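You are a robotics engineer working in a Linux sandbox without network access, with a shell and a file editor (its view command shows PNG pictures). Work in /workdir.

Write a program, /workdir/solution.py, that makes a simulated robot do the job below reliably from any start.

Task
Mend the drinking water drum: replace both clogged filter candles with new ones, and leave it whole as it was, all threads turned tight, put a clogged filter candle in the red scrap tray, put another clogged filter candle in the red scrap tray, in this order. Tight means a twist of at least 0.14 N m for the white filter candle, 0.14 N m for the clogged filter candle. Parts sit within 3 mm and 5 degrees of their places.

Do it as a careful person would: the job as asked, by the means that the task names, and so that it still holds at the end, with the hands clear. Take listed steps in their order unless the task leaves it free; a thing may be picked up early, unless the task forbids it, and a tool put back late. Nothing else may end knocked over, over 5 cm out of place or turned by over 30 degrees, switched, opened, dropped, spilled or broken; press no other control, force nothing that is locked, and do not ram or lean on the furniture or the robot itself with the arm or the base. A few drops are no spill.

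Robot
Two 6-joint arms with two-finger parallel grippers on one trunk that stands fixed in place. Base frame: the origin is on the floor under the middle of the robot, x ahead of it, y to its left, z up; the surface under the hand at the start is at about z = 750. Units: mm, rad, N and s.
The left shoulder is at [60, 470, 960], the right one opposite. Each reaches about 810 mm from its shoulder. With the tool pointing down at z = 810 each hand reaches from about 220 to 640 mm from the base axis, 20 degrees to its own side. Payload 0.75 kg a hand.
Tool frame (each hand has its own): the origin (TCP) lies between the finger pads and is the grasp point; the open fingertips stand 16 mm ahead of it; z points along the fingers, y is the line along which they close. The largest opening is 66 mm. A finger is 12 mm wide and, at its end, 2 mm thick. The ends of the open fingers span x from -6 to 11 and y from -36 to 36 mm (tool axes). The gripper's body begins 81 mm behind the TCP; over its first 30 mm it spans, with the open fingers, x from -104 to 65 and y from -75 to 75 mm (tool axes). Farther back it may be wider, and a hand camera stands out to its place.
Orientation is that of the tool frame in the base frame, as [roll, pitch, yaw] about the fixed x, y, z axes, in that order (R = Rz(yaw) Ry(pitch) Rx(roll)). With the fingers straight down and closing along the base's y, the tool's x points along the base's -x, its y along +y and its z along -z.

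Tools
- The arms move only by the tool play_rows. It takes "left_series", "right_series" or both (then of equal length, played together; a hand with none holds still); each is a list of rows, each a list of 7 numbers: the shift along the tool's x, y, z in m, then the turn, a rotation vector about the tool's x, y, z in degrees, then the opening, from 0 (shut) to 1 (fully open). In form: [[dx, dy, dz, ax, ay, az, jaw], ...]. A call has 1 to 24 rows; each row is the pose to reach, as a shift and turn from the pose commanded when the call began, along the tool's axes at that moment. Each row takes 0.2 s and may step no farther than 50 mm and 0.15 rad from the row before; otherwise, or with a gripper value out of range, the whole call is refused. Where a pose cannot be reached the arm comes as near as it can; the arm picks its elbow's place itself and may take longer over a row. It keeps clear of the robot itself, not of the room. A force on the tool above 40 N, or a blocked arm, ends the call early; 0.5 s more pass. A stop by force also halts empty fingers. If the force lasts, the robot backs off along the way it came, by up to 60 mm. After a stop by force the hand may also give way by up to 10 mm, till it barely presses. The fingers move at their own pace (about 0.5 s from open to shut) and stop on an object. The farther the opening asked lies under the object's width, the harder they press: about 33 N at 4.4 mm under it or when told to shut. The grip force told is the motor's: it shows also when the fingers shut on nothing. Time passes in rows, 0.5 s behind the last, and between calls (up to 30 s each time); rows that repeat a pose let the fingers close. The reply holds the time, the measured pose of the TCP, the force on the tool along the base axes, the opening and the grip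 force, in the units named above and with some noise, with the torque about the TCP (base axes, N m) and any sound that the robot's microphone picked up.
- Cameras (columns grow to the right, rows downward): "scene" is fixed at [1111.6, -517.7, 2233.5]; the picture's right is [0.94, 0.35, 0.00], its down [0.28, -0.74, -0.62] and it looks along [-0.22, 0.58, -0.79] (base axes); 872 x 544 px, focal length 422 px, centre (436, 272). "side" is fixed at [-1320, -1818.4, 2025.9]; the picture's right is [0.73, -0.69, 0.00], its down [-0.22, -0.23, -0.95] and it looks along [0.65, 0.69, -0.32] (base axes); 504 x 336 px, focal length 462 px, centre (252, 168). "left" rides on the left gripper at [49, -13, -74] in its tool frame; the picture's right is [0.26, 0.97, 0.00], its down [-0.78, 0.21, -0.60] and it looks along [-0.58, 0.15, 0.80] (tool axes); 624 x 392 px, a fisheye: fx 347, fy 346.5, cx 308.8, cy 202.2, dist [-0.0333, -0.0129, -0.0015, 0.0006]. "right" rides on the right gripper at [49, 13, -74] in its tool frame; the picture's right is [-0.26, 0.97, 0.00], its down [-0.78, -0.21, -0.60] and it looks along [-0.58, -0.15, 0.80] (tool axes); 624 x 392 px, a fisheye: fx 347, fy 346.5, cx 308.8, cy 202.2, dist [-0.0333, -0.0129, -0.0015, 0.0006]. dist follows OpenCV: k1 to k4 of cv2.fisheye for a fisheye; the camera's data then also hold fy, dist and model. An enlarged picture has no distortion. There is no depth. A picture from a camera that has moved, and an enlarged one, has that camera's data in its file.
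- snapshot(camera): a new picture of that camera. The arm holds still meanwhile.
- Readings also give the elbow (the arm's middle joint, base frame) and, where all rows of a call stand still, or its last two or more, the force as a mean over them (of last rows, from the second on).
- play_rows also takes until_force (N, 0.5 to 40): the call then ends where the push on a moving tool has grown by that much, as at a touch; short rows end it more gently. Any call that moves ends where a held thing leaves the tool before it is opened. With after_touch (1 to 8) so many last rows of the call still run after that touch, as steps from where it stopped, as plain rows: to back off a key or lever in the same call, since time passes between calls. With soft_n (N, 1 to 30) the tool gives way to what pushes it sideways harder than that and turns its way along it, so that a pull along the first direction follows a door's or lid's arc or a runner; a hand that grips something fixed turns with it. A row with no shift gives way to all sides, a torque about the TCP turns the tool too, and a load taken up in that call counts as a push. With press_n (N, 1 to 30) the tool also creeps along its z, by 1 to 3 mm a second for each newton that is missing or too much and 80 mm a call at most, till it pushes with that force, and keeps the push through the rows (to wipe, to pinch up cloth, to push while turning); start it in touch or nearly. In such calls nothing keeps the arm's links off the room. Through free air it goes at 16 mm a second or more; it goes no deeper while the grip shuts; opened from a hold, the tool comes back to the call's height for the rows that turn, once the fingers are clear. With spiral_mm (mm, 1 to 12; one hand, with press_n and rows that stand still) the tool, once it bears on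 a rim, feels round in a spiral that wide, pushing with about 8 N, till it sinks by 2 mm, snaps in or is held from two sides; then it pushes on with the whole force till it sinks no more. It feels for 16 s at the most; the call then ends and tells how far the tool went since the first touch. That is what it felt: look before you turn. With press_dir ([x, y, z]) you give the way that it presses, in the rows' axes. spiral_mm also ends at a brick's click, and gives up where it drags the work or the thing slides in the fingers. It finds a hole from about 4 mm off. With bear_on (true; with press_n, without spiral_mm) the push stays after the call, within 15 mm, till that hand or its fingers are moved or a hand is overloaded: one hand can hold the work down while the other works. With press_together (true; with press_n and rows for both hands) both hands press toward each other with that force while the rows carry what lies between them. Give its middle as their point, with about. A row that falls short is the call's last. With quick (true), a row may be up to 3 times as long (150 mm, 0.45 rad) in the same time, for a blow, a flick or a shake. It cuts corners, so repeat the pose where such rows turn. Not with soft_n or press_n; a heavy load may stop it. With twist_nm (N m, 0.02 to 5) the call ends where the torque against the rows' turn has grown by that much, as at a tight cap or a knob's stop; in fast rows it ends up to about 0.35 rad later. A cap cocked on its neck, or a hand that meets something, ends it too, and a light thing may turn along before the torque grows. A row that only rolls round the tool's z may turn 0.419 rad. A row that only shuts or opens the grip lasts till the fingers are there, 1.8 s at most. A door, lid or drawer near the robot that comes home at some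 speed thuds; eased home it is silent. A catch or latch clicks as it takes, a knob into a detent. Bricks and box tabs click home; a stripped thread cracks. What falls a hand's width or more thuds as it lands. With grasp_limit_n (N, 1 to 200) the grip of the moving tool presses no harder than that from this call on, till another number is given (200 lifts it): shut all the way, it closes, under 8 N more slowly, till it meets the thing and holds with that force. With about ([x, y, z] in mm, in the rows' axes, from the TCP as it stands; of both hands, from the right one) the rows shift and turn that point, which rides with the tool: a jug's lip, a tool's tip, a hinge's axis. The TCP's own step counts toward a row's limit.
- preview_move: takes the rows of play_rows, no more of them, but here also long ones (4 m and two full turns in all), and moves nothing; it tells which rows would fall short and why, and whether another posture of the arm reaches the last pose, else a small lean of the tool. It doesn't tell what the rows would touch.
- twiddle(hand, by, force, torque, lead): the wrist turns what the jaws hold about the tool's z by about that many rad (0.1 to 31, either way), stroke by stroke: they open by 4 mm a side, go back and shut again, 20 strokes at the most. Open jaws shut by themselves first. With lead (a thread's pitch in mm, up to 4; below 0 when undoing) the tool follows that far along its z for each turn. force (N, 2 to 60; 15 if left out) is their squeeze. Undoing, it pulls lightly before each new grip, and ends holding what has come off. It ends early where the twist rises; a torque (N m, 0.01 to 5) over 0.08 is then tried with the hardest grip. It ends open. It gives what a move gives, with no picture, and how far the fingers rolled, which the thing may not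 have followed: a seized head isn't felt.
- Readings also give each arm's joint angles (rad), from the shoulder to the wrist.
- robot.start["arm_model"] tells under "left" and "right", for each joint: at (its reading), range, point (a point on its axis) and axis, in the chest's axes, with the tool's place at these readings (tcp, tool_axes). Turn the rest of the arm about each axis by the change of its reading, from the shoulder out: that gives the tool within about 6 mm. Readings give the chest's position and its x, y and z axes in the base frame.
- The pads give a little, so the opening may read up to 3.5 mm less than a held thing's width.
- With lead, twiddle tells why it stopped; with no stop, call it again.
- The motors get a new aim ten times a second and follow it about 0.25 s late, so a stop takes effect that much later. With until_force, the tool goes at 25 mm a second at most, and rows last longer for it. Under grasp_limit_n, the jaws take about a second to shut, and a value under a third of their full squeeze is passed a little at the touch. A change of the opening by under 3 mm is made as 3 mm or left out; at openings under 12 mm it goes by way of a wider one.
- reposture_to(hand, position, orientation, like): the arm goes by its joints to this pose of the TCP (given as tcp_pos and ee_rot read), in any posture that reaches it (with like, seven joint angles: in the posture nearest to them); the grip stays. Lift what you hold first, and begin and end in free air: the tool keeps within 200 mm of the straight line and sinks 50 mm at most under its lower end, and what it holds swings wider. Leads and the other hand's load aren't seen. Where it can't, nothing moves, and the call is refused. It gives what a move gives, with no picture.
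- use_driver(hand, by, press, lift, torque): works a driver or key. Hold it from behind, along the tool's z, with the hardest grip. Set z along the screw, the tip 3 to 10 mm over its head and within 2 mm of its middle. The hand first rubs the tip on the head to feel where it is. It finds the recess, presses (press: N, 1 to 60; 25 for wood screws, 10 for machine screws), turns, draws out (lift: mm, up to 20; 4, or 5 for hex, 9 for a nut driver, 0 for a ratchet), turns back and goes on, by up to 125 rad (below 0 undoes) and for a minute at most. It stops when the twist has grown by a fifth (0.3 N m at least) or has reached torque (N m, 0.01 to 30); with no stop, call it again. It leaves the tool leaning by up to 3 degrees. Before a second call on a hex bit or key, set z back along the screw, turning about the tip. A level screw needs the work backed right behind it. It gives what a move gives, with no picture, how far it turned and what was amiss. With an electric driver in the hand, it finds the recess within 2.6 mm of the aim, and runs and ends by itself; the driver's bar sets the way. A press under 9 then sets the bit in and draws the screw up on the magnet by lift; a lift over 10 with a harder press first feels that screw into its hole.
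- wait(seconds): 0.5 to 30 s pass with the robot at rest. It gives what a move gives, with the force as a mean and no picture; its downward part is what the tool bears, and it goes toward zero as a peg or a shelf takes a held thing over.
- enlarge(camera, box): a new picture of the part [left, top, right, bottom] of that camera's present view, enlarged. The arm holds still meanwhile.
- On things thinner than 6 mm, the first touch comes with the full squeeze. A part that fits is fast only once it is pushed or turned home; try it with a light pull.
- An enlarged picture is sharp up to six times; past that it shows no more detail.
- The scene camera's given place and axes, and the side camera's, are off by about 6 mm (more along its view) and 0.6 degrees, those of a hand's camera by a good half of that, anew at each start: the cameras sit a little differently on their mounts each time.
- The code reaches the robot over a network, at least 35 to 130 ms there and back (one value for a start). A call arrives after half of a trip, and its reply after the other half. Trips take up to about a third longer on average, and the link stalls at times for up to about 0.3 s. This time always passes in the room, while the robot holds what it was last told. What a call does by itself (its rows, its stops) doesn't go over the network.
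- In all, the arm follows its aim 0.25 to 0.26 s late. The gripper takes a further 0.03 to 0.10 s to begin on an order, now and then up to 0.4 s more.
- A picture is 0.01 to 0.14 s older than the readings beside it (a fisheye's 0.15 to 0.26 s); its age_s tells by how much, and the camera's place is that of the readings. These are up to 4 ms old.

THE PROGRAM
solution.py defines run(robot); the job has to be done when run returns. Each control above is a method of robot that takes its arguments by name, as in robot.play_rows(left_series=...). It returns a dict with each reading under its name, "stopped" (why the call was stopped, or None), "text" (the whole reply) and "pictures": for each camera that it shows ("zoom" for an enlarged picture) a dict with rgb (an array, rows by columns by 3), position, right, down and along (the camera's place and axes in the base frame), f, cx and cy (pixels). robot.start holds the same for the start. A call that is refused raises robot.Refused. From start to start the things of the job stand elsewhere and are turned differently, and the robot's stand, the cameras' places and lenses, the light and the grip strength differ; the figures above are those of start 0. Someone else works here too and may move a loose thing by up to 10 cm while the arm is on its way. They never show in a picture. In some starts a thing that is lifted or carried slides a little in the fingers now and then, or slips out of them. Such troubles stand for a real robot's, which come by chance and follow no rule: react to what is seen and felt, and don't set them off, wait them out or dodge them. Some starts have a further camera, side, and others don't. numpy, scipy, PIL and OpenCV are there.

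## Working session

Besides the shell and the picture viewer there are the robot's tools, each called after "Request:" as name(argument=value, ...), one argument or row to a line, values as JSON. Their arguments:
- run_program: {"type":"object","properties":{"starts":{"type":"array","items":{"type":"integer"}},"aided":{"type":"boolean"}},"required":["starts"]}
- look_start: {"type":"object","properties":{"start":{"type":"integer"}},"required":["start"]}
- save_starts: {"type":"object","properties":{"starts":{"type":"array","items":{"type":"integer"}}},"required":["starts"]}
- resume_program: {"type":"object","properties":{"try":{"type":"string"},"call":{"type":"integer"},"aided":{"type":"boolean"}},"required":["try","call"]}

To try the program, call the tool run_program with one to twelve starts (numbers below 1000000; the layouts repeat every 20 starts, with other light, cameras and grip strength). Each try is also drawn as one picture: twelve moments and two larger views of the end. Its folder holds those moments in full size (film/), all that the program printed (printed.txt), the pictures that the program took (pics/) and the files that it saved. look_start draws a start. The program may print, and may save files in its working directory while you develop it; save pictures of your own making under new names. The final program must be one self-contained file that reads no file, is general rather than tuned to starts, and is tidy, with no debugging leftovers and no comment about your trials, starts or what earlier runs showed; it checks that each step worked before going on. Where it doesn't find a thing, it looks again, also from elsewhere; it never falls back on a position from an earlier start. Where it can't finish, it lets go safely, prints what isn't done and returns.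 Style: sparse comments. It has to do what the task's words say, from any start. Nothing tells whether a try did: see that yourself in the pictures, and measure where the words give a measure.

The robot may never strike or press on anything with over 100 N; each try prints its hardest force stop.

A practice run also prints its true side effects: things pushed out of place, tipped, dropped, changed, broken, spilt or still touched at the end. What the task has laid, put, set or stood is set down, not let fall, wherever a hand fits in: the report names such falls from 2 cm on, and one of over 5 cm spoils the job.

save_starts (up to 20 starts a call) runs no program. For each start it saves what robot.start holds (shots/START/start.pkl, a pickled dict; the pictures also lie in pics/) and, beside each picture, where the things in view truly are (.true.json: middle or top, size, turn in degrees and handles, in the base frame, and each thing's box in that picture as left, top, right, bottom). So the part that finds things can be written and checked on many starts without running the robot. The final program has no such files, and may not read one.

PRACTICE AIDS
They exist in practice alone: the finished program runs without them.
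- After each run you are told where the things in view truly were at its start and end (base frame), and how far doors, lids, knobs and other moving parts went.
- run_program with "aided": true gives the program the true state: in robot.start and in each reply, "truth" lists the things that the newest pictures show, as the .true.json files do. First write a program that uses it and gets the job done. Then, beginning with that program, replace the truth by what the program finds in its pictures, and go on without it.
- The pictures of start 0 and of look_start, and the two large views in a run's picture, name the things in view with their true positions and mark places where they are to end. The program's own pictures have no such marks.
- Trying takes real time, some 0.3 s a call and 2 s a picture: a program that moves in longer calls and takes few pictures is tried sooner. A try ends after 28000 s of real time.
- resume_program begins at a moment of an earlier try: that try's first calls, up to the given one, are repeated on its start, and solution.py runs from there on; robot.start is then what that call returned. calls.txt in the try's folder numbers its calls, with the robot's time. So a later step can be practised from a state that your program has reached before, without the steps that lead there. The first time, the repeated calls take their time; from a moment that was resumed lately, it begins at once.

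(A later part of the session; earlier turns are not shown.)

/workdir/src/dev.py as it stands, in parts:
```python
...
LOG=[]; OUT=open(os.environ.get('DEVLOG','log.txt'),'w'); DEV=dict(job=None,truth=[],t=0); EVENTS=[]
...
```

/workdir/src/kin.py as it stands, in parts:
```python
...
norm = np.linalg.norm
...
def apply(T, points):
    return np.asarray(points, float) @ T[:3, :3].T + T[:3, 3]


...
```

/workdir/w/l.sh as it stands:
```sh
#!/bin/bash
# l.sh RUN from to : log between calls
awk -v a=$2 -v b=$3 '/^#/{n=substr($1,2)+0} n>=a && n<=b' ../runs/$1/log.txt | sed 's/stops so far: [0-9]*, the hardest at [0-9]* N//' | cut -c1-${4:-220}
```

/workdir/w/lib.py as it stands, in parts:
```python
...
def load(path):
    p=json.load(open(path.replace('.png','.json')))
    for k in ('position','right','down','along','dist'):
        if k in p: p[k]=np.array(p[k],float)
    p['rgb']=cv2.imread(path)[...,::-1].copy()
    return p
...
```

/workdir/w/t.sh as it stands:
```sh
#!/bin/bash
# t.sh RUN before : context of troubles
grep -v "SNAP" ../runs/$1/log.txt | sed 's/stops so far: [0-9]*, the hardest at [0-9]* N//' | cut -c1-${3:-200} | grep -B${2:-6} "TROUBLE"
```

```bash
cd /workdir/w; ./t.sh 026_start104 16 220 | head -120
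```

```text
#455 t753.3 close_on.move r 2 [336.8, -198.6, 821.0] q [ 1.11  0.83  1.47 -0.69  1.68 -0.67] F [-4.4, -7.7, 5.0] tw 0.06 w 66.0
#456 t754.5 close_on.grip r 2 [337.1, -198.6, 821.0] q [ 1.11  0.83  1.47 -0.69  1.69 -0.68] F [-4.3, -7.9, 6.4] tw -0.0 w 44.2
#457 t757.0 pick_up.move r 7 [337.6, -199.0, 880.5] q [ 1.11  0.71  1.47 -0.71  1.79 -0.77] F [-2.1, -0.8, -10.4] tw 0.03 w 36.5
     track new1 0.23/113 [ 321.2 -194.8  879. ] tilt 6.5 moved [-11.7  -1.   -7.9] UNSURE
     find new1 None
#459 t771.2 hand_over.go r 24 [320.9, -115.3, 898.7] q [0.85 0.42 1.55 0.21 1.25 0.74] F [13.2, 15.0, -2.4] tw -0.03 w 36.0
#460 t774.6 hand_over.go r 14 [359.4, -72.0, 978.5] q [0.73 0.28 1.59 0.62 1.01 1.4 ] F [13.6, 13.3, -1.1] tw -0.1 w 35.0
#461 t776.8 hand_over.go r 8 [350.6, -73.9, 858.4] q [0.73 0.54 1.58 0.64 1.01 1.4 ] F [-8.6, -5.3, 4.6] tw -0.02 w 35.0
#462 t777.8 hand_over.press r 2 [350.7, -74.5, 858.0] q [0.73 0.54 1.58 0.64 1.01 1.4 ] F [8.3, 8.2, 0.4] tw 0.0 w 35.0
     track new1 0.24/124 [347.8 -70.2 859.7] tilt 29.9 moved [ 0.7 -2.7 -6.8] UNSURE
     find new1 None
     plan [ 1.09  0.38  1.45 -0.02  0.81  0.04] [338. -50. 902.] [ 0.24 -0.43 -0.87]
#464 t786.1 close_on.grip l 2 [337.0, 385.9, 1297.5] q [ 0.32 -0.48  1.38 -0.03  1.46 -0.04] F [3.0, -0.6, 4.1] tw 0.04 w 65.8
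#465 t791.6 close_on.go l 24 [311.5, -31.6, 973.6] q [ 1.13  0.38  1.45 -0.08  0.76  0.05] F [1.2, -1.2, 6.5] tw -0.01 w 65.8
     track new1 0.25/102 [349.9 -71.4 865.3] tilt 23.7 moved [ 3.6 -3.4 -1.3] UNSURE
     find new1 None
!! TROUBLE the new candle was not seen at its place ['fit', 'put_in', 'fetch', 'fetch', 'hand_over', 'close_on', 'see']
#467 t799.7 recover.move r 3 [350.8, -79.3, 865.0] q [0.72 0.53 1.58 0.62 1.04 1.43] F [0.4, 2.0, -10.1] tw 0.02 w 35.0
== fit [1] try 1 t799.7
     track new1 0.22/116 [352.1 -71.6 869.2] tilt 29.5 moved [ 5.3 -0.2 -4.5] UNSURE
     find new1 None
#469 t813.3 park.go l 23 [344.9, 385.1, 1286.1] q [ 0.31 -0.46  1.4  -0.03  1.46 -0.05] F [3.9, -2.7, -4.0] tw 0.01 w 65.8
#470 t815.1 hand_over.go r 6 [349.9, -36.1, 856.0] q [0.79 0.62 1.44 0.61 1.03 1.5 ] F [-11.1, -12.5, 0.9] tw 0.03 w 35.0
#471 t816.1 hand_over.press r 2 [349.3, -36.4, 854.9] q [0.8  0.62 1.44 0.6  1.03 1.5 ] F [6.8, 6.1, -2.6] tw 0.01 w 35.0
     track new1 0.17/127 [343.8 -32.  856. ] tilt 31.6 moved [-1.9 -3.1 -8.2] UNSURE
     find new1 None
     plan [1.05 0.26 1.64 0.   0.72 0.  ] [336. -11. 899.] [ 0.25 -0.43 -0.87]
#473 t829.2 close_on.go l 22 [308.9, 10.0, 966.4] q [ 1.09  0.26  1.66 -0.06  0.67  0.01] F [1.9, -1.1, 6.1] tw -0.07 w 65.8
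     track new1 0.25/106 [347.3 -30.7 865.7] tilt 24.8 moved [ 3.  -2.   1.5] UNSURE
     find new1 None
!! TROUBLE the new candle was not seen at its place ['fit', 'put_in', 'fetch', 'fetch', 'hand_over', 'close_on', 'see']
#475 t837.9 recover.move r 3 [347.1, -38.2, 859.4] q [0.8  0.62 1.43 0.58 1.06 1.52] F [0.0, 0.2, -9.6] tw -0.0 w 35.0
== fit [1] try 2 t837.9
     track new1 0.18/125 [343.9 -34.  860.5] tilt 34.6 moved [ 0.6 -3.2 -8.1] UNSURE
     find new1 None
#477 t850.6 park.go l 22 [346.0, 385.5, 1284.6] q [ 0.31 -0.46  1.4  -0.03  1.46 -0.05] F [1.5, -2.0, -7.6] tw -0.02 w 65.8
#478 t852.7 hand_over.go r 7 [345.2, -36.8, 857.4] q [0.84 0.5  1.65 0.6  0.71 1.88] F [13.4, 12.5, -6.0] tw -0.13 w 35.0
#479 t853.7 hand_over.press r 2 [345.2, -36.1, 857.8] q [0.85 0.5  1.65 0.6  0.71 1.89] F [3.2, 2.8, -2.0] tw -0.09 w 35.0
     track new1 0.22/103 [351.6 -24.1 864.2] tilt 19.9 moved [ 7.9  5.3 -2.4] UNSURE
     find new1 None
     plan [ 0.9   0.32  1.54  0.37  0.87 -0.76] [342. -10. 902.] [ 0.04 -0.49 -0.87]
#481 t866.0 close_on.go l 22 [331.0, 17.1, 963.4] q [ 0.95  0.32  1.55  0.3   0.83 -0.78] F [0.0, 1.0, 4.4] tw 0.01 w 65.8
     track new1 0.34/103 [334.4 -31.7 895.7] tilt 39.8 moved [-9.4 -1.1 27.5] UNSURE
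     find new1 0.54/94 [345.5 -77.2 857.7] tilt 23.5
!! TROUBLE the new candle has moved ['fit', 'put_in', 'fetch', 'fetch', 'hand_over', 'close_on']
#483 t874.6 recover.move r 3 [344.8, -38.7, 864.3] q [0.85 0.48 1.64 0.56 0.74 1.93] F [-0.1, -0.2, -10.7] tw 0.05 w 35.0
== fit [1] try 3 t874.6
     track new1 0.65/25 [344.4 -81.6 864.5] tilt 23.3 moved [ 0.3 -2.9 -0.1] 
     track new1 0.64/24 [344.6 -81.8 864.1] tilt 23.4 moved [ 0.1 -0.3 -0.6] 
#486 t880.9 park.go l 21 [346.0, 386.3, 1285.7] q [ 0.32 -0.45  1.39 -0.05  1.47 -0.01] F [1.5, -1.5, -9.4] tw 0.01 w 65.8
!! TROUBLE the right hand has no place for the new candle ['fit', 'put_in', 'fetch', 'fetch', 'lay', 'way_down']
#487 t884.6 recover.move r 3 [344.2, -38.9, 874.5] q [0.85 0.47 1.63 0.54 0.77 1.97] F [-1.1, 0.1, -11.3] tw 0.03 w 35.0
== fit [1] try 4 t884.6
     track new1 0.52/24 [343.4 -81.8 874.7] tilt 23.8 moved [-0.   0.1  0.2] 
     track new1 0.57/25 [343.5 -81.7 875.2] tilt 23.8 moved [-0.   0.1  0.2] 
!! TROUBLE the right hand has no place for the new candle ['fit', 'put_in', 'fetch', 'fetch', 'lay', 'way_down']
#490 t890.1 recover.move r 3 [344.9, -40.7, 881.2] q [0.85 0.46 1.61 0.51 0.81 2.01] F [-0.2, -0.2, -10.3] tw 0.02 w 35.0
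== fit [1] try 5 t890.1
     track new1 0.61/25 [343.2 -83.2 882.8] tilt 24.5 moved [-0.1  0.2  0.4] 
     track new1 0.61/25 [343.3 -82.8 883.5] tilt 24.4 moved [0.  0.2 0.4] 
!! TROUBLE the right hand has no place for the new candle ['fit', 'put_in', 'fetch', 'fetch', 'lay', 'way_down']
#493 t895.3 recover.move r 3 [345.2, -41.7, 888.6] q [0.85 0.45 1.59 0.48 0.84 2.05] F [-0.2, 0.4, -11.2] tw 0.04 w 35.0
== fit [1] try 6 t895.3
     track new1 0.55/25 [343.3 -83.6 891.8] tilt 25.1 moved [-0.1  0.3  0.7] 
     track new1 0.55/25 [343.4 -83.5 892.3] tilt 25.0 moved [0.1 0.1 0.1] 
!! TROUBLE the right hand has no place for the new candle ['fit', 'put_in', 'fetch', 'fetch', 'lay', 'way_down']
#496 t900.0 recover.move r 3 [345.5, -43.0, 895.4] q [0.85 0.45 1.57 0.46 0.87 2.08] F [0.2, 0.3, -10.7] tw 0.05 w 35.0
== lay_aside ['new1'] try 0 t900.0
     track new1 0.51/25 [342.8 -86.3 897. ] tilt 26.7 moved [-0.5 -1.3 -2.6] 
!! TROUBLE the right hand has no place for the new candle ['lay_aside', 'lay', 'way_down']
#498 t905.1 recover.move r 3 [345.6, -44.8, 902.2] q [0.85 0.44 1.56 0.44 0.91 2.12] F [0.2, 0.5, -10.7] tw 0.04 w 35.0
== lay_aside ['new1'] try 1 t905.1
     track new1 0.57/25 [342.5 -88.5 902.8] tilt 27.9 moved [-0.1 -0.8 -1.6] 
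!! TROUBLE the right hand has no place for the new candle ['lay_aside', 'lay', 'way_down']
#500 t910.0 recover.move r 3 [345.4, -45.7, 909.7] q [0.85 0.43 1.54 0.42 0.94 2.15] F [-0.6, 1.0, -10.7] tw 0.04 w 35.0
== lay_aside ['new1'] try 2 t910.0
     track new1 0.57/26 [343.  -93.2 906. ] tilt 30.8 moved [ 0.6 -3.2 -4.9] 
!! TROUBLE the right hand has no place for the new candle ['lay_aside', 'lay', 'way_down']
```

View /workdir/runs/026_start110/film.png

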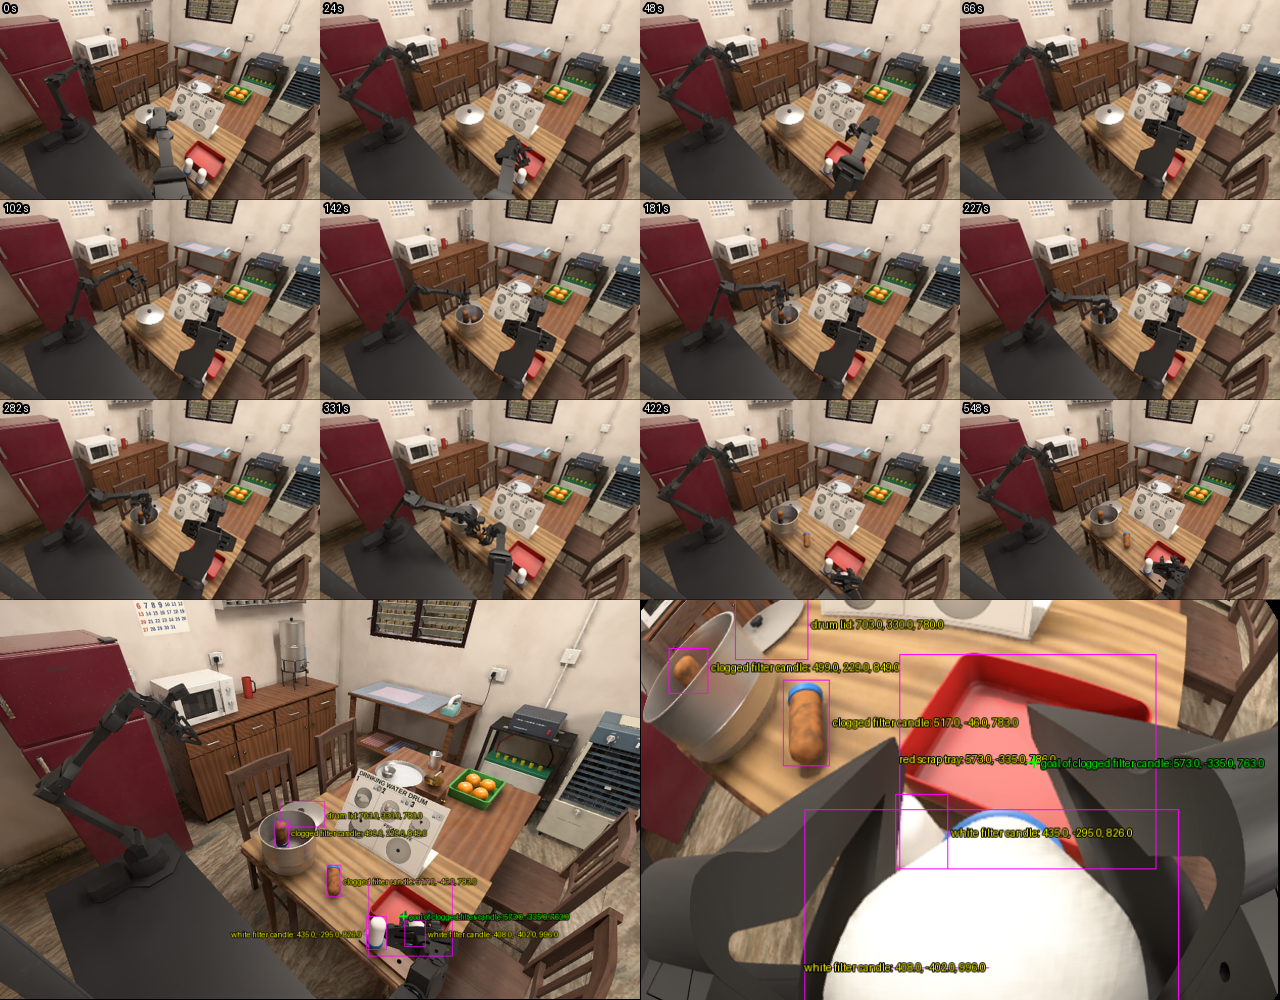

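```bash
cd /workdir/w; cat g.py; python3 g.py 026_start110 3 1 209 211 217 218 220 229; ./l.sh 026_start104 448 458 200; grep -h "pick_up.move" ../runs/02[126]_*/log.txt | awk '{for(i=1;i<=NF;i++) if($i=="w") print int($(i+1))}' | sort -n | uniq -c
```

```text
import sys
from lib import *
d='../runs/'+sys.argv[1]
s,LOG=pickle.load(open(d+"/log.pkl","rb"))[:2]
sc=float(sys.argv[3]); want=[int(a) for a in sys.argv[4:]]
T=[]
for e in LOG:
    if e['r'].get('pictures') and (not want or e['n'] in want):
        for c,p in e['r']['pictures'].items():
            im=p['rgb']; k=sc*624/im.shape[1]
            im=cv2.resize(im,None,fx=k,fy=k,interpolation=cv2.INTER_AREA if k<1 else cv2.INTER_CUBIC); cv2.putText(im,f"{e['n']}{c[0]}",(5,18),0,0.6,(0,255,0),2); T.append(im)
grid(T,int(sys.argv[2]),'o.png')
#448 t744.5 close_on.go r 12 [368.5, -90.8, 872.2] q [ 1.01  0.61  1.33 -0.32  1.29 -0.4 ] F [-8.5, -15.5, -0.2] tw 0.07 w 66.0
#449 t747.6 close_on.go r 13 [312.5, -134.3, 857.9] q [ 1.21  0.89  1.19 -0.67  1.9  -0.74] F [-6.6, -19.1, 4.0] tw 0.0 w 66.0
#450 SNAP r close_on.see
     track new1 0.78/122 [ 335.1 -193.   828.6] tilt 0.5 moved [1.3 0.2 1.1] 
#451 t749.3 close_on.move r 4 [324.9, -160.1, 842.5] q [ 1.17  0.85  1.33 -0.68  1.79 -0.67] F [6.6, 18.6, -7.6] tw -0.09 w 66.0
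#452 SNAP r close_on.see
     track new1 0.79/148 [ 334.1 -192.3  828.5] tilt 0.7 moved [-0.9  0.7 -0.1] 
#453 t751.3 close_on.move r 6 [338.6, -197.5, 823.3] q [ 1.11  0.82  1.47 -0.71  1.69 -0.65] F [7.2, 15.1, -8.0] tw -0.01 w 66.0
#454 t752.3 close_on.move r 2 [336.8, -198.5, 821.8] q [ 1.11  0.82  1.47 -0.69  1.68 -0.67] F [0.2, 2.2, 2.7] tw 0.02 w 66.0
#455 t753.3 close_on.move r 2 [336.8, -198.6, 821.0] q [ 1.11  0.83  1.47 -0.69  1.68 -0.67] F [-4.4, -7.7, 5.0] tw 0.06 w 66.0
#456 t754.5 close_on.grip r 2 [337.1, -198.6, 821.0] q [ 1.11  0.83  1.47 -0.69  1.69 -0.68] F [-4.3, -7.9, 6.4] tw -0.0 w 44.2
#457 t757.0 pick_up.move r 7 [337.6, -199.0, 880.5] q [ 1.11  0.71  1.47 -0.71  1.79 -0.77] F [-2.1, -0.8, -10.4] tw 0.03 w 36.5
#458 SNAP r fetch.passable
     track new1 0.23/113 [ 321.2 -194.8  879. ] tilt 6.5 moved [-11.7  -1.   -7.9] UNSURE
     find new1 None
      2 36
      2 42
     44 43
     73 44
     42 45
      2 46
```

View /workdir/w/o.png

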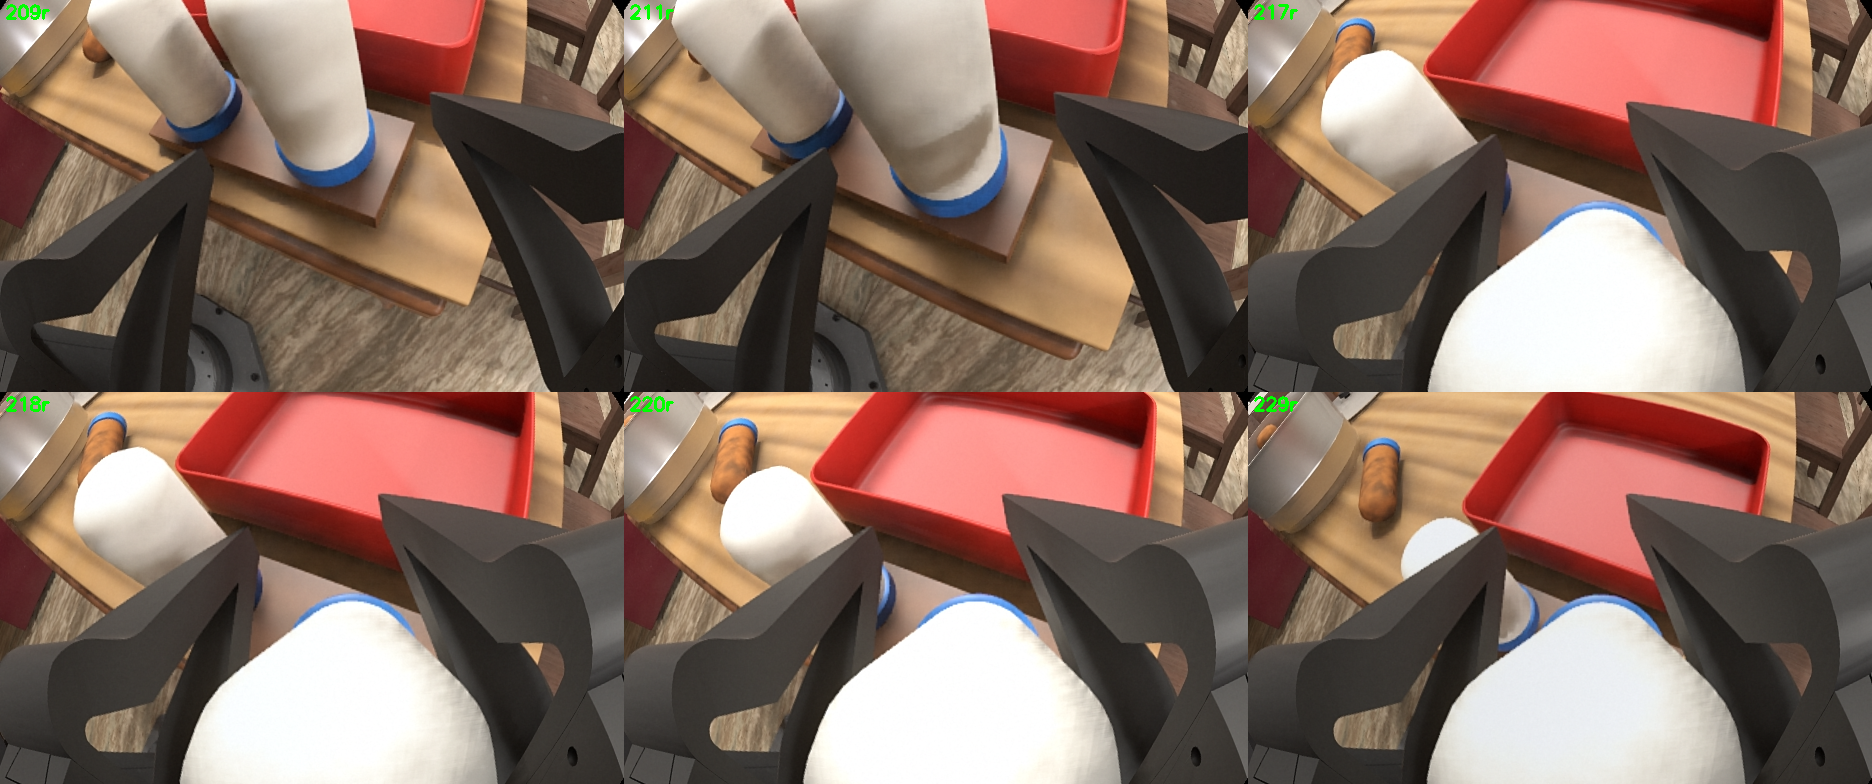

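```bash
cd /workdir/w; cat r.py; cat > t80.py <<'E'
from r import *
import glob
for d in sorted(glob.glob('../runs/02[126]_start*')+glob.glob('../runs/01[56]_start*')):
    try: s,LOG,EV=pickle.load(open(d+'/log.pkl','rb'))
    except Exception as e: print(d,'no log'); continue
    out=[]; last={}
    for e in LOG:
        for side,a in e.get('arms',{}).items():
            if a['held'] and a['held']!='lid':
                key=(side,a['held']); H=a['hold']
                if last.get(side,(None,))[0]!=key: last[side]=(key,H,a['width'],[0])
                H0=last[side][1]; m=apply(H,60*Z)-apply(H0,60*Z); ang=np.degrees(np.arccos(np.clip(H[:3,2]@H0[:3,2],-1,1)))
                sz=max(norm(m),ang)
                if sz>7 and sz>last[side][3][0]+4:
                    last[side][3][0]=sz
                    out.append(f"#{e['n']} {side[0]} {a['held']} {e['who'][-2:]} d{m.round(0)} a{ang:.0f} w{last[side][2]}->{a['width']} mid{apply(H,60*Z).round(0)} ax{H[:3,2].round(2)}")
            else: last.pop(side,None)
    print(d[8:],*out,sep='\n    ',flush=True)
E
timeout 550 python3 t80.py 2>&1 | cut -c1-200
```

```text
# helpers for full runs (3-tuple logs)
import pickle,sys,os,glob,json,time
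os.environ['DEVLOG']='/dev/null'
from lib import grid
src=''.join(open(f'/workdir/src/{f}.py').read() for f in 'kin things vision arm room survey job'.split()); exec(src)
np.set_printoptions(precision=2,suppress=True,linewidth=200)
class Run:
    def __init__(s,name):
        s.name=name; s.start,s.LOG,s.EV=pickle.load(open(f'/workdir/runs/{name}/log.pkl','rb'))
        class Rb: start=s.start
        s.Rb=Rb; s.job=j=Job(Rb)
        s.T=dict(lid=j.lid,tray=j.tray,drum=j.drum,**{f'new{k}':j.new[k] for k in (0,1)},**{f'clogged{k}':j.clogged[k] for k in (0,1)})
    def state(s,n):
        "job as it was when call n was made"
        e=s.LOG[n-1]; j=s.job
        j.things=[s.T[k] for k in e['things']]
        for k,(T,lost) in e['things'].items(): s.T[k].T,s.T[k].lost=T.copy(),lost
        j.drum.candles=[c and s.T[c[0]] for c in e['sockets']]
        for c in e['sockets']:
            if c: s.T[c[0]].undone=c[1]
        for a in j.arms:
            st=e['arms'][a.side]; a.raw,a.slack,a.width,a.command,a.hold,a.jaw=st['raw'],st['slack'],st['width'],st['command'],st['hold'],st['jaw']; a.correct(st['error']); a.held=st['held'] and s.T[st['held']]
        return e
    def view(s,n):
        e=s.state(n); a=s.job.arms[e['kw']['camera']=='right']; s.Rb.snapshot=lambda camera:e['r']
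        v=a.look(); v.n=n; v.truth=e['r'].get('truth',[]); return v
def show(v,fits,sc=1,txt=''):
    im=v.lens['rgb'].copy(); im[v.open==0]=(im[v.open==0]*0.7+[0,0,50]).astype(np.uint8)
    im=cv2.resize(im,None,fx=sc,fy=sc,interpolation=cv2.INTER_CUBIC if sc>1 else cv2.INTER_AREA)
    for f in fits:
        P,S,t=v.outline(f.thing,f.T)
        if not len(P): continue
        cl,pl=v.edges(P,S,t,6); H=(cl*np.exp(-pl**2/2)).max(1)
        for u,h in zip(v.pixels(P),H): cv2.circle(im,tuple(np.rint(((u+.5)*sc-.5)*16).astype(int)),int(16*max(1.2,sc*.9)),(0,255,0) if h>.4 else (255,0,255),-1,cv2.LINE_AA,4)
    cv2.putText(im,f"{getattr(v,'n','')} "+' '.join(f'{f.support:.2f}' for f in fits)+txt,(5,18),0,0.55,(255,255,0),2); return im

def furnish(R):
    J=R.job
    for e in R.LOG:
        if 'carry_lid' in e['who']: break
    a,b=(apply(e['things'][f'new{k}'][0],60*Z) for k in (0,1))
    J.board=pose((*(a+b)[:2]/2,BOARD),rot((bearing(b-a)-np.pi/2)*Z))
    J.furniture=[Block(J.board,(-35,-80,0),(35,80,16)),Block(J.board@pose((314,0,0),rot(rad(30)*Y)),(0,74,-200),(200,494,305))]
    return J
015_start22
015_start23
015_start25
    #139 l clogged0 ['hand_over', 'go'] d[ 1. -1.  7.] a1 w45.6->45.6 mid[ 2. -1. 44.] ax[ 0.01 -0.    1.  ]
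015_start27
015_start31
015_start33
015_start34
015_start35
    #418 l clogged1 ['hand_over', 'go'] d[ 1. -1. 12.] a0 w46.2->46.2 mid[-0. -1. 47.] ax[ 0. -0.  1.]
015_start36
015_start37
    #416 l clogged1 ['close_on', 'grip'] d[1. 0. 9.] a1 w45.5->45.5 mid[ 2.  1. 46.] ax[0.02 0.   1.  ]
015_start38
015_start39
016_start22
016_start25
016_start40
016_start41
016_start43
    #198 r new0 ['close_on', 'move'] d[ 1.  5. -6.] a2 w44.0->44.0 mid[ 11.   4. -13.] ax[-0.86  0.03  0.51]
    #406 l clogged1 ['close_on', 'move'] d[6. 0. 3.] a1 w46.0->46.0 mid[ 5.  0. 38.] ax[-0.02 -0.    1.  ]
016_start44
016_start46
016_start47
016_start48
016_start49
016_start50
    #219 r new0 ['hand_over', 'go'] d[-21.   0.  11.] a1 w44.9->44.2 mid[-10.   1.   4.] ax[-0.86  0.02  0.51]
    #293 l new0 ['put_in', 'move'] d[ 3. -3. 10.] a6 w45.8->45.8 mid[ 1.  0. 45.] ax[0.11 0.   0.99]
016_start59
021_start60
021_start61
021_start62
021_start63
021_start64
021_start65
    #221 l new0 ['put_in', 'move'] d[-1.  1.  7.] a0 w45.6->45.6 mid[ 6.  0. 45.] ax[0.17 0.   0.99]
021_start66
021_start67
021_start68
021_start69
021_start70
021_start71
022_start62
022_start70
022_start72
022_start73
022_start74
022_start75
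    #444 l clogged1 ['close_on', 'move'] d[ 3. -2.  8.] a6 w46.2->45.6 mid[ 1. -3. 44.] ax[ 0.09 -0.02  1.  ]
022_start76
    #403 l clogged1 ['close_on', 'move'] d[-4.  7.  3.] a1 w46.0->46.0 mid[-4.  5. 38.] ax[0.01 0.01 1.  ]
022_start77
022_start78
022_start79
022_start80
    #593 r clogged1 ['lay', 'go'] d[ 5.  0. 21.] a2 w44.2->45.4 mid[14.  1. 18.] ax[-0.96  0.01  0.27]
022_start82
026_start100
026_start101
026_start102
026_start103
026_start104
    #483 r new1 ['recover', 'move'] d[-46.  -2. -16.] a6 w44.2->35.0 mid[-37.  -1. -22.] ax[-0.81 -0.02  0.59]
    #500 r new1 ['recover', 'move'] d[-51.  -2. -15.] a6 w44.2->35.0 mid[-42.  -2. -21.] ax[-0.81  0.01  0.59]
026_start105
    #459 r new1 ['close_on', 'move'] d[6. 6. 1.] a3 w45.4->45.4 mid[16.  5. -4.] ax[-0.86 -0.06  0.51]
026_start106
    #398 l clogged1 ['hand_over', 'go'] d[-2.  0. 16.] a1 w46.2->45.9 mid[-1. -1. 53.] ax[-0.02  0.    1.  ]
026_start107
026_start108
026_start109
026_start110
    #218 r new0 ['lay', 'look'] d[-39.   0. -19.] a26 w45.5->36.5 mid[-27.   1. -25.] ax[-0.56 -0.01  0.83]
026_start111
```

```bash
cd /workdir/w; ./t.sh 026_start111 8 200; ./t.sh 026_start108 5 200;  grep -h "TROUBLE.*slipped" ../runs/01[56]_*/log.txt ../runs/02[126]_*/log.txt | cut -c1-170
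```

```text
#194 t383.6 park.go r 1 [335.2, -383.6, 1284.0] q [ 0.29 -0.47  1.4   0.03  1.49  0.01] F [4.4, 3.6, 8.9] tw -0.03 w 57.8
     track new0 0.75/125 [394.2 -87.5 856. ] tilt 30.0 moved [ 0.3 -1.1  0.2] 
     plan [0.64 0.5  0.9  0.   1.62 0.2 ] [483. 156. 889.] [ 0. -0. -1.]
#196 t388.6 put_in.go l 17 [450.8, 185.5, 1154.9] q [ 0.63  0.28  0.91 -0.01  1.62  0.21] F [3.3, -2.9, -6.6] tw 0.05 w 46.1
#197 t390.6 put_in.go l 7 [474.2, 164.7, 1045.7] q [ 0.64  0.5   0.9  -0.01  1.63  0.21] F [-7.1, 5.2, -2.1] tw 0.06 w 46.1
     track drum 0.74/183 [479.2 204.4 838.7] tilt 0.6 yaw 88.8 moved [-3.4 -1.   0.7] 
     track new0 0.48/126 [ 476.1  159.3 1008.3] tilt 5.7 moved [-0.3  0.3  3.6] UNSURE
     find new0 None
!! TROUBLE the new candle was not seen at its place ['fit', 'put_in', 'see']
#580 t980.1 close_on.move l 2 [648.7, 541.3, 803.4] q [-0.14  0.77  1.32  0.09  0.63 -0.02] F [7.8, 1.3, -4.2] tw -0.09 w 65.7
#581 t981.0 close_on.move l 2 [648.8, 538.8, 801.6] q [-0.14  0.77  1.33  0.11  0.61 -0.03] F [14.2, 2.3, -5.2] tw 0.07 w 65.7
#582 t982.0 close_on.move l 2 [650.2, 539.0, 804.0] q [-0.14  0.77  1.33  0.11  0.62  0.  ] F [-6.9, -0.5, -6.7] tw -0.01 w 65.7
#583 t983.2 close_on.grip l 2 [649.8, 538.9, 804.7] q [-0.14  0.76  1.32  0.11  0.63  0.  ] F [-2.5, -0.3, -0.8] tw -0.01 w 30.8
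#584 t985.2 carry_lid.move l 14 [649.0, 537.7, 869.5] q [-0.14  0.66  1.28  0.1   0.78  0.01] F [-7.3, -0.6, -1.1] tw -0.01 w 0.0 stopped in row 5 (left hand): the held thing left the tool; the comman
!! TROUBLE the lid slipped out of the left hand ['close_drum', 'carry_lid', 'move', 'follow', 'play', 'ended', 'check_loads']
--
#597 t1017.6 close_on.move l 4 [631.8, 540.7, 836.0] q [-0.18  0.67  1.41  0.27  0.67 -0.45] F [-18.0, -3.0, 3.5] tw 0.03 w 65.9
     track lid 0.87/165 [647.5 528.2 777.3] tilt 0.6 moved [ 0.1 -1.3 -2.9] 
#599 t1019.4 close_on.move l 5 [647.8, 537.5, 806.7] q [-0.17  0.76  1.34  0.3   0.64 -0.44] F [-17.1, -2.1, 4.2] tw 0.03 w 65.9
#600 t1020.6 close_on.grip l 2 [649.2, 537.6, 806.9] q [-0.17  0.76  1.33  0.3   0.64 -0.44] F [-20.5, -3.5, 3.1] tw -0.03 w 31.1
#601 t1022.6 carry_lid.move l 14 [648.8, 537.3, 869.9] q [-0.17  0.67  1.27  0.24  0.8  -0.37] F [-5.2, 0.4, -0.9] tw -0.04 w 0.0 stopped in row 5 (left hand): the held thing left the tool; the comman
!! TROUBLE the lid slipped out of the left hand ['close_drum', 'carry_lid', 'move', 'follow', 'play', 'ended', 'check_loads']
--
#645 t1101.1 pick_up.move r 7 [461.5, 58.0, 826.4] q [ 0.91  0.94  0.94  0.06  0.74 -0.  ] F [1.0, 0.9, -10.6] tw -0.01 w 45.5
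#646 t1102.5 pick_up.move r 4 [464.9, 61.5, 846.5] q [ 0.91  0.92  0.92  0.05  0.75 -0.01] F [6.0, 8.8, -9.4] tw -0.01 w 45.5
     track clogged1 0.83/135 [455.2  61.1 844.8] tilt 87.5 moved [ 0.9 -0.1  1.7] 
     plan [ 0.68  0.59  1.43 -0.52  0.87  1.2 ] [ 498. -175.  848.] [ 0.47 -0.11 -0.88]
#648 t1106.8 lay.go r 9 [517.1, -40.4, 929.8] q [ 0.79  0.65  1.14 -0.17  0.8   0.53] F [-9.1, -7.8, -1.8] tw -0.03 w 0.0 stopped in row 7 (right hand): the held thing left the tool; the commanded pos
!! TROUBLE the clogged candle slipped out of the right hand ['scrap', 'lay', 'go', 'sweep', 'follow', 'play', 'ended', 'check_loads']
--
     track clogged1 0.57/51 [476.4  95.2 817.9] tilt 89.0 moved [-0.5 -0.9  0.9] 
     plan [0.83 0.78 1.17 0.51 0.56 0.17] [480.  97. 878.] [ 0.23  0.63 -0.74]
#657 t1129.1 close_on.grip r 2 [454.8, -109.6, 1010.1] q [0.58 0.55 0.99 0.43 1.49 0.5 ] F [7.5, 5.3, -1.5] tw -0.04 w 66.1
#658 t1132.4 close_on.go r 13 [471.3, 46.9, 878.0] q [0.81 0.78 1.16 0.59 0.57 0.13] F [-1.4, -3.1, 5.0] tw -0.06 w 66.1
     track clogged1 0.55/99 [487.3 122.2 793. ] tilt 82.6 moved [ 11.1  26.8 -24.4] 
!! TROUBLE the clogged candle has moved ['scrap', 'fetch', 'fetch', 'pick_up', 'close_on']
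!! TROUBLE the clogged candle slipped out of the right hand ['scrap', 'fetch', 'pick_up', 'move', 'follow', 'play', 'ended', 'check_loads']
!! TROUBLE the clogged candle slipped out of the right hand ['scrap', 'fetch', 'pick_up', 'move', 'follow', 'play', 'ended', 'check_loads']
!! TROUBLE the clogged candle slipped out of the right hand ['scrap', 'lay', 'go', 'sweep', 'follow', 'play', 'ended', 'check_loads']
!! TROUBLE the clogged candle slipped out of the left hand ['take_out', 'move', 'follow', 'play', 'ended', 'check_loads']
!! TROUBLE the clogged candle slipped out of the left hand ['take_out', 'move', 'follow', 'play', 'ended', 'check_loads']
!! TROUBLE the lid slipped out of the left hand ['close_drum', 'carry_lid', 'move', 'follow', 'play', 'ended', 'check_loads']
!! TROUBLE the clogged candle slipped out of the left hand ['take_out', 'move', 'follow', 'play', 'ended', 'check_loads']
!! TROUBLE the lid slipped out of the left hand ['close_drum', 'carry_lid', 'move', 'follow', 'play', 'ended', 'check_loads']
!! TROUBLE the clogged candle slipped out of the left hand ['take_out', 'move', 'follow', 'play', 'ended', 'check_loads']
!! TROUBLE the clogged candle slipped out of the left hand ['take_out', 'move', 'follow', 'play', 'ended', 'check_loads']
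!! TROUBLE the clogged candle slipped out of the left hand ['take_out', 'move', 'follow', 'play', 'ended', 'check_loads']
!! TROUBLE the lid slipped out of the left hand ['close_drum', 'carry_lid', 'move', 'follow', 'play', 'ended', 'check_loads']
!! TROUBLE the lid slipped out of the left hand ['close_drum', 'carry_lid', 'move', 'follow', 'play', 'ended', 'check_loads']
!! TROUBLE the clogged candle slipped out of the right hand ['scrap', 'lay', 'go', 'sweep', 'follow', 'play', 'ended', 'check_loads']
```

```bash
cd /workdir/w; python3 g.py 026_start104 3 1 458 463 466 474 482 499; ls ../runs/025_start75; grep -h "left the tool" ../runs/0*/log.txt | sed 's/.* w \([0-9.]*\) .*/\1/' | sort -n | uniq -c; grep -h -B1 "TROUBLE.*slipped" ../runs/01[56]_*/log.txt ../runs/02[126]_*/log.txt | grep -v TROUBLE | cut -c1-230
```

```text
calls.txt
film
film.png
log.pkl
log.txt
pics
printed.txt
solution.py
     19 0.0
#617 t1095.0 pick_up.move r 7 [443.1, -139.0, 834.5] q [ 0.7   0.59  1.49  0.05  0.93 -0.01] F [1.9, 1.5, 0.6] tw 0.03 w 0.0 stopped in row 7 (right hand): the held thing left the tool; the commanded pose is now the measured one
--
#662 t1164.4 pick_up.move r 7 [452.8, -33.8, 837.1] q [ 0.84  0.72  1.26  0.01  0.81 -0.01] F [-2.7, -3.7, -0.4] tw -0.09 w 0.0 stopped in row 7 (right hand): the held thing left the tool; the commanded pose is now the measured on
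--
#638 t1111.8 lay.go r 6 [531.3, -45.9, 896.4] q [ 0.74  0.82  0.89 -0.03  1.03 -0.05] F [11.9, 8.4, 2.4] tw -0.02 w 0.0 stopped in row 5 (right hand): the held thing left the tool; the commanded pose is now the measured one
--
#433 t803.2 take_out.move l 10 [525.7, 292.1, 968.5] q [ 0.38  0.5   1.17 -0.04  1.46  1.89] F [-9.7, 4.0, -3.5] tw -0.02 w 0.0 stopped in row 4 (left hand): the held thing left the tool; the commanded pose is now the measured one
--
#390 t700.0 take_out.move l 10 [420.7, 303.5, 987.1] q [ 0.43  0.14  1.63 -0.01  1.35  1.27] F [6.4, -3.1, 3.3] tw 0.02 w 0.0 stopped in row 6 (left hand): the held thing left the tool; the commanded pose is now the measured one
--
#580 t1025.9 carry_lid.move l 14 [602.4, 435.9, 985.2] q [ 0.07  0.38  1.35 -0.01  1.   -0.02] F [3.7, 0.5, 1.7] tw 0.02 w 0.0 heard: thud stopped in row 14 (left hand): the held thing left the tool; the commanded pose is now the 
--
#406 t704.7 take_out.move l 10 [473.3, 199.7, 974.9] q [ 0.58  0.47  1.19 -0.01  1.45  1.28] F [-10.3, 6.6, -4.4] tw 0.02 w 0.0 stopped in row 5 (left hand): the held thing left the tool; the commanded pose is now the measured one
--
#638 t1049.3 carry_lid.move l 14 [653.6, 332.4, 866.9] q [0.23 0.74 1.14 0.   0.86 0.03] F [-13.6, 2.3, -2.3] tw 0.07 w 0.0 stopped in row 5 (left hand): the held thing left the tool; the commanded pose is now the measured one
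--
#397 t708.0 take_out.move l 10 [419.0, 303.7, 1022.9] q [0.41 0.12 1.55 0.04 1.46 1.28] F [3.5, -2.0, 2.4] tw 0.02 w 0.0 stopped in row 8 (left hand): the held thing left the tool; the commanded pose is now the measured one
--
#146 t304.6 take_out.move l 10 [505.9, 206.6, 1042.2] q [ 0.56  0.43  1.04 -0.06  1.47  1.22] F [-0.7, 0.3, 0.1] tw 0.02 w 0.0 heard: thud stopped in row 10 (left hand): the held thing left the tool; the commanded pose is now the 
--
#376 t678.4 take_out.move l 10 [427.4, 315.9, 1040.0] q [ 0.4   0.13  1.48 -0.01  1.52  1.29] F [1.1, -1.6, 2.6] tw 0.01 w 0.0 stopped in row 9 (left hand): the held thing left the tool; the commanded pose is now the measured one
--
#584 t985.2 carry_lid.move l 14 [649.0, 537.7, 869.5] q [-0.14  0.66  1.28  0.1   0.78  0.01] F [-7.3, -0.6, -1.1] tw -0.01 w 0.0 stopped in row 5 (left hand): the held thing left the tool; the commanded pose is now the measured o
--
#601 t1022.6 carry_lid.move l 14 [648.8, 537.3, 869.9] q [-0.17  0.67  1.27  0.24  0.8  -0.37] F [-5.2, 0.4, -0.9] tw -0.04 w 0.0 stopped in row 5 (left hand): the held thing left the tool; the commanded pose is now the measured o
--
#648 t1106.8 lay.go r 9 [517.1, -40.4, 929.8] q [ 0.79  0.65  1.14 -0.17  0.8   0.53] F [-9.1, -7.8, -1.8] tw -0.03 w 0.0 stopped in row 7 (right hand): the held thing left the tool; the commanded pose is now the measured one
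```

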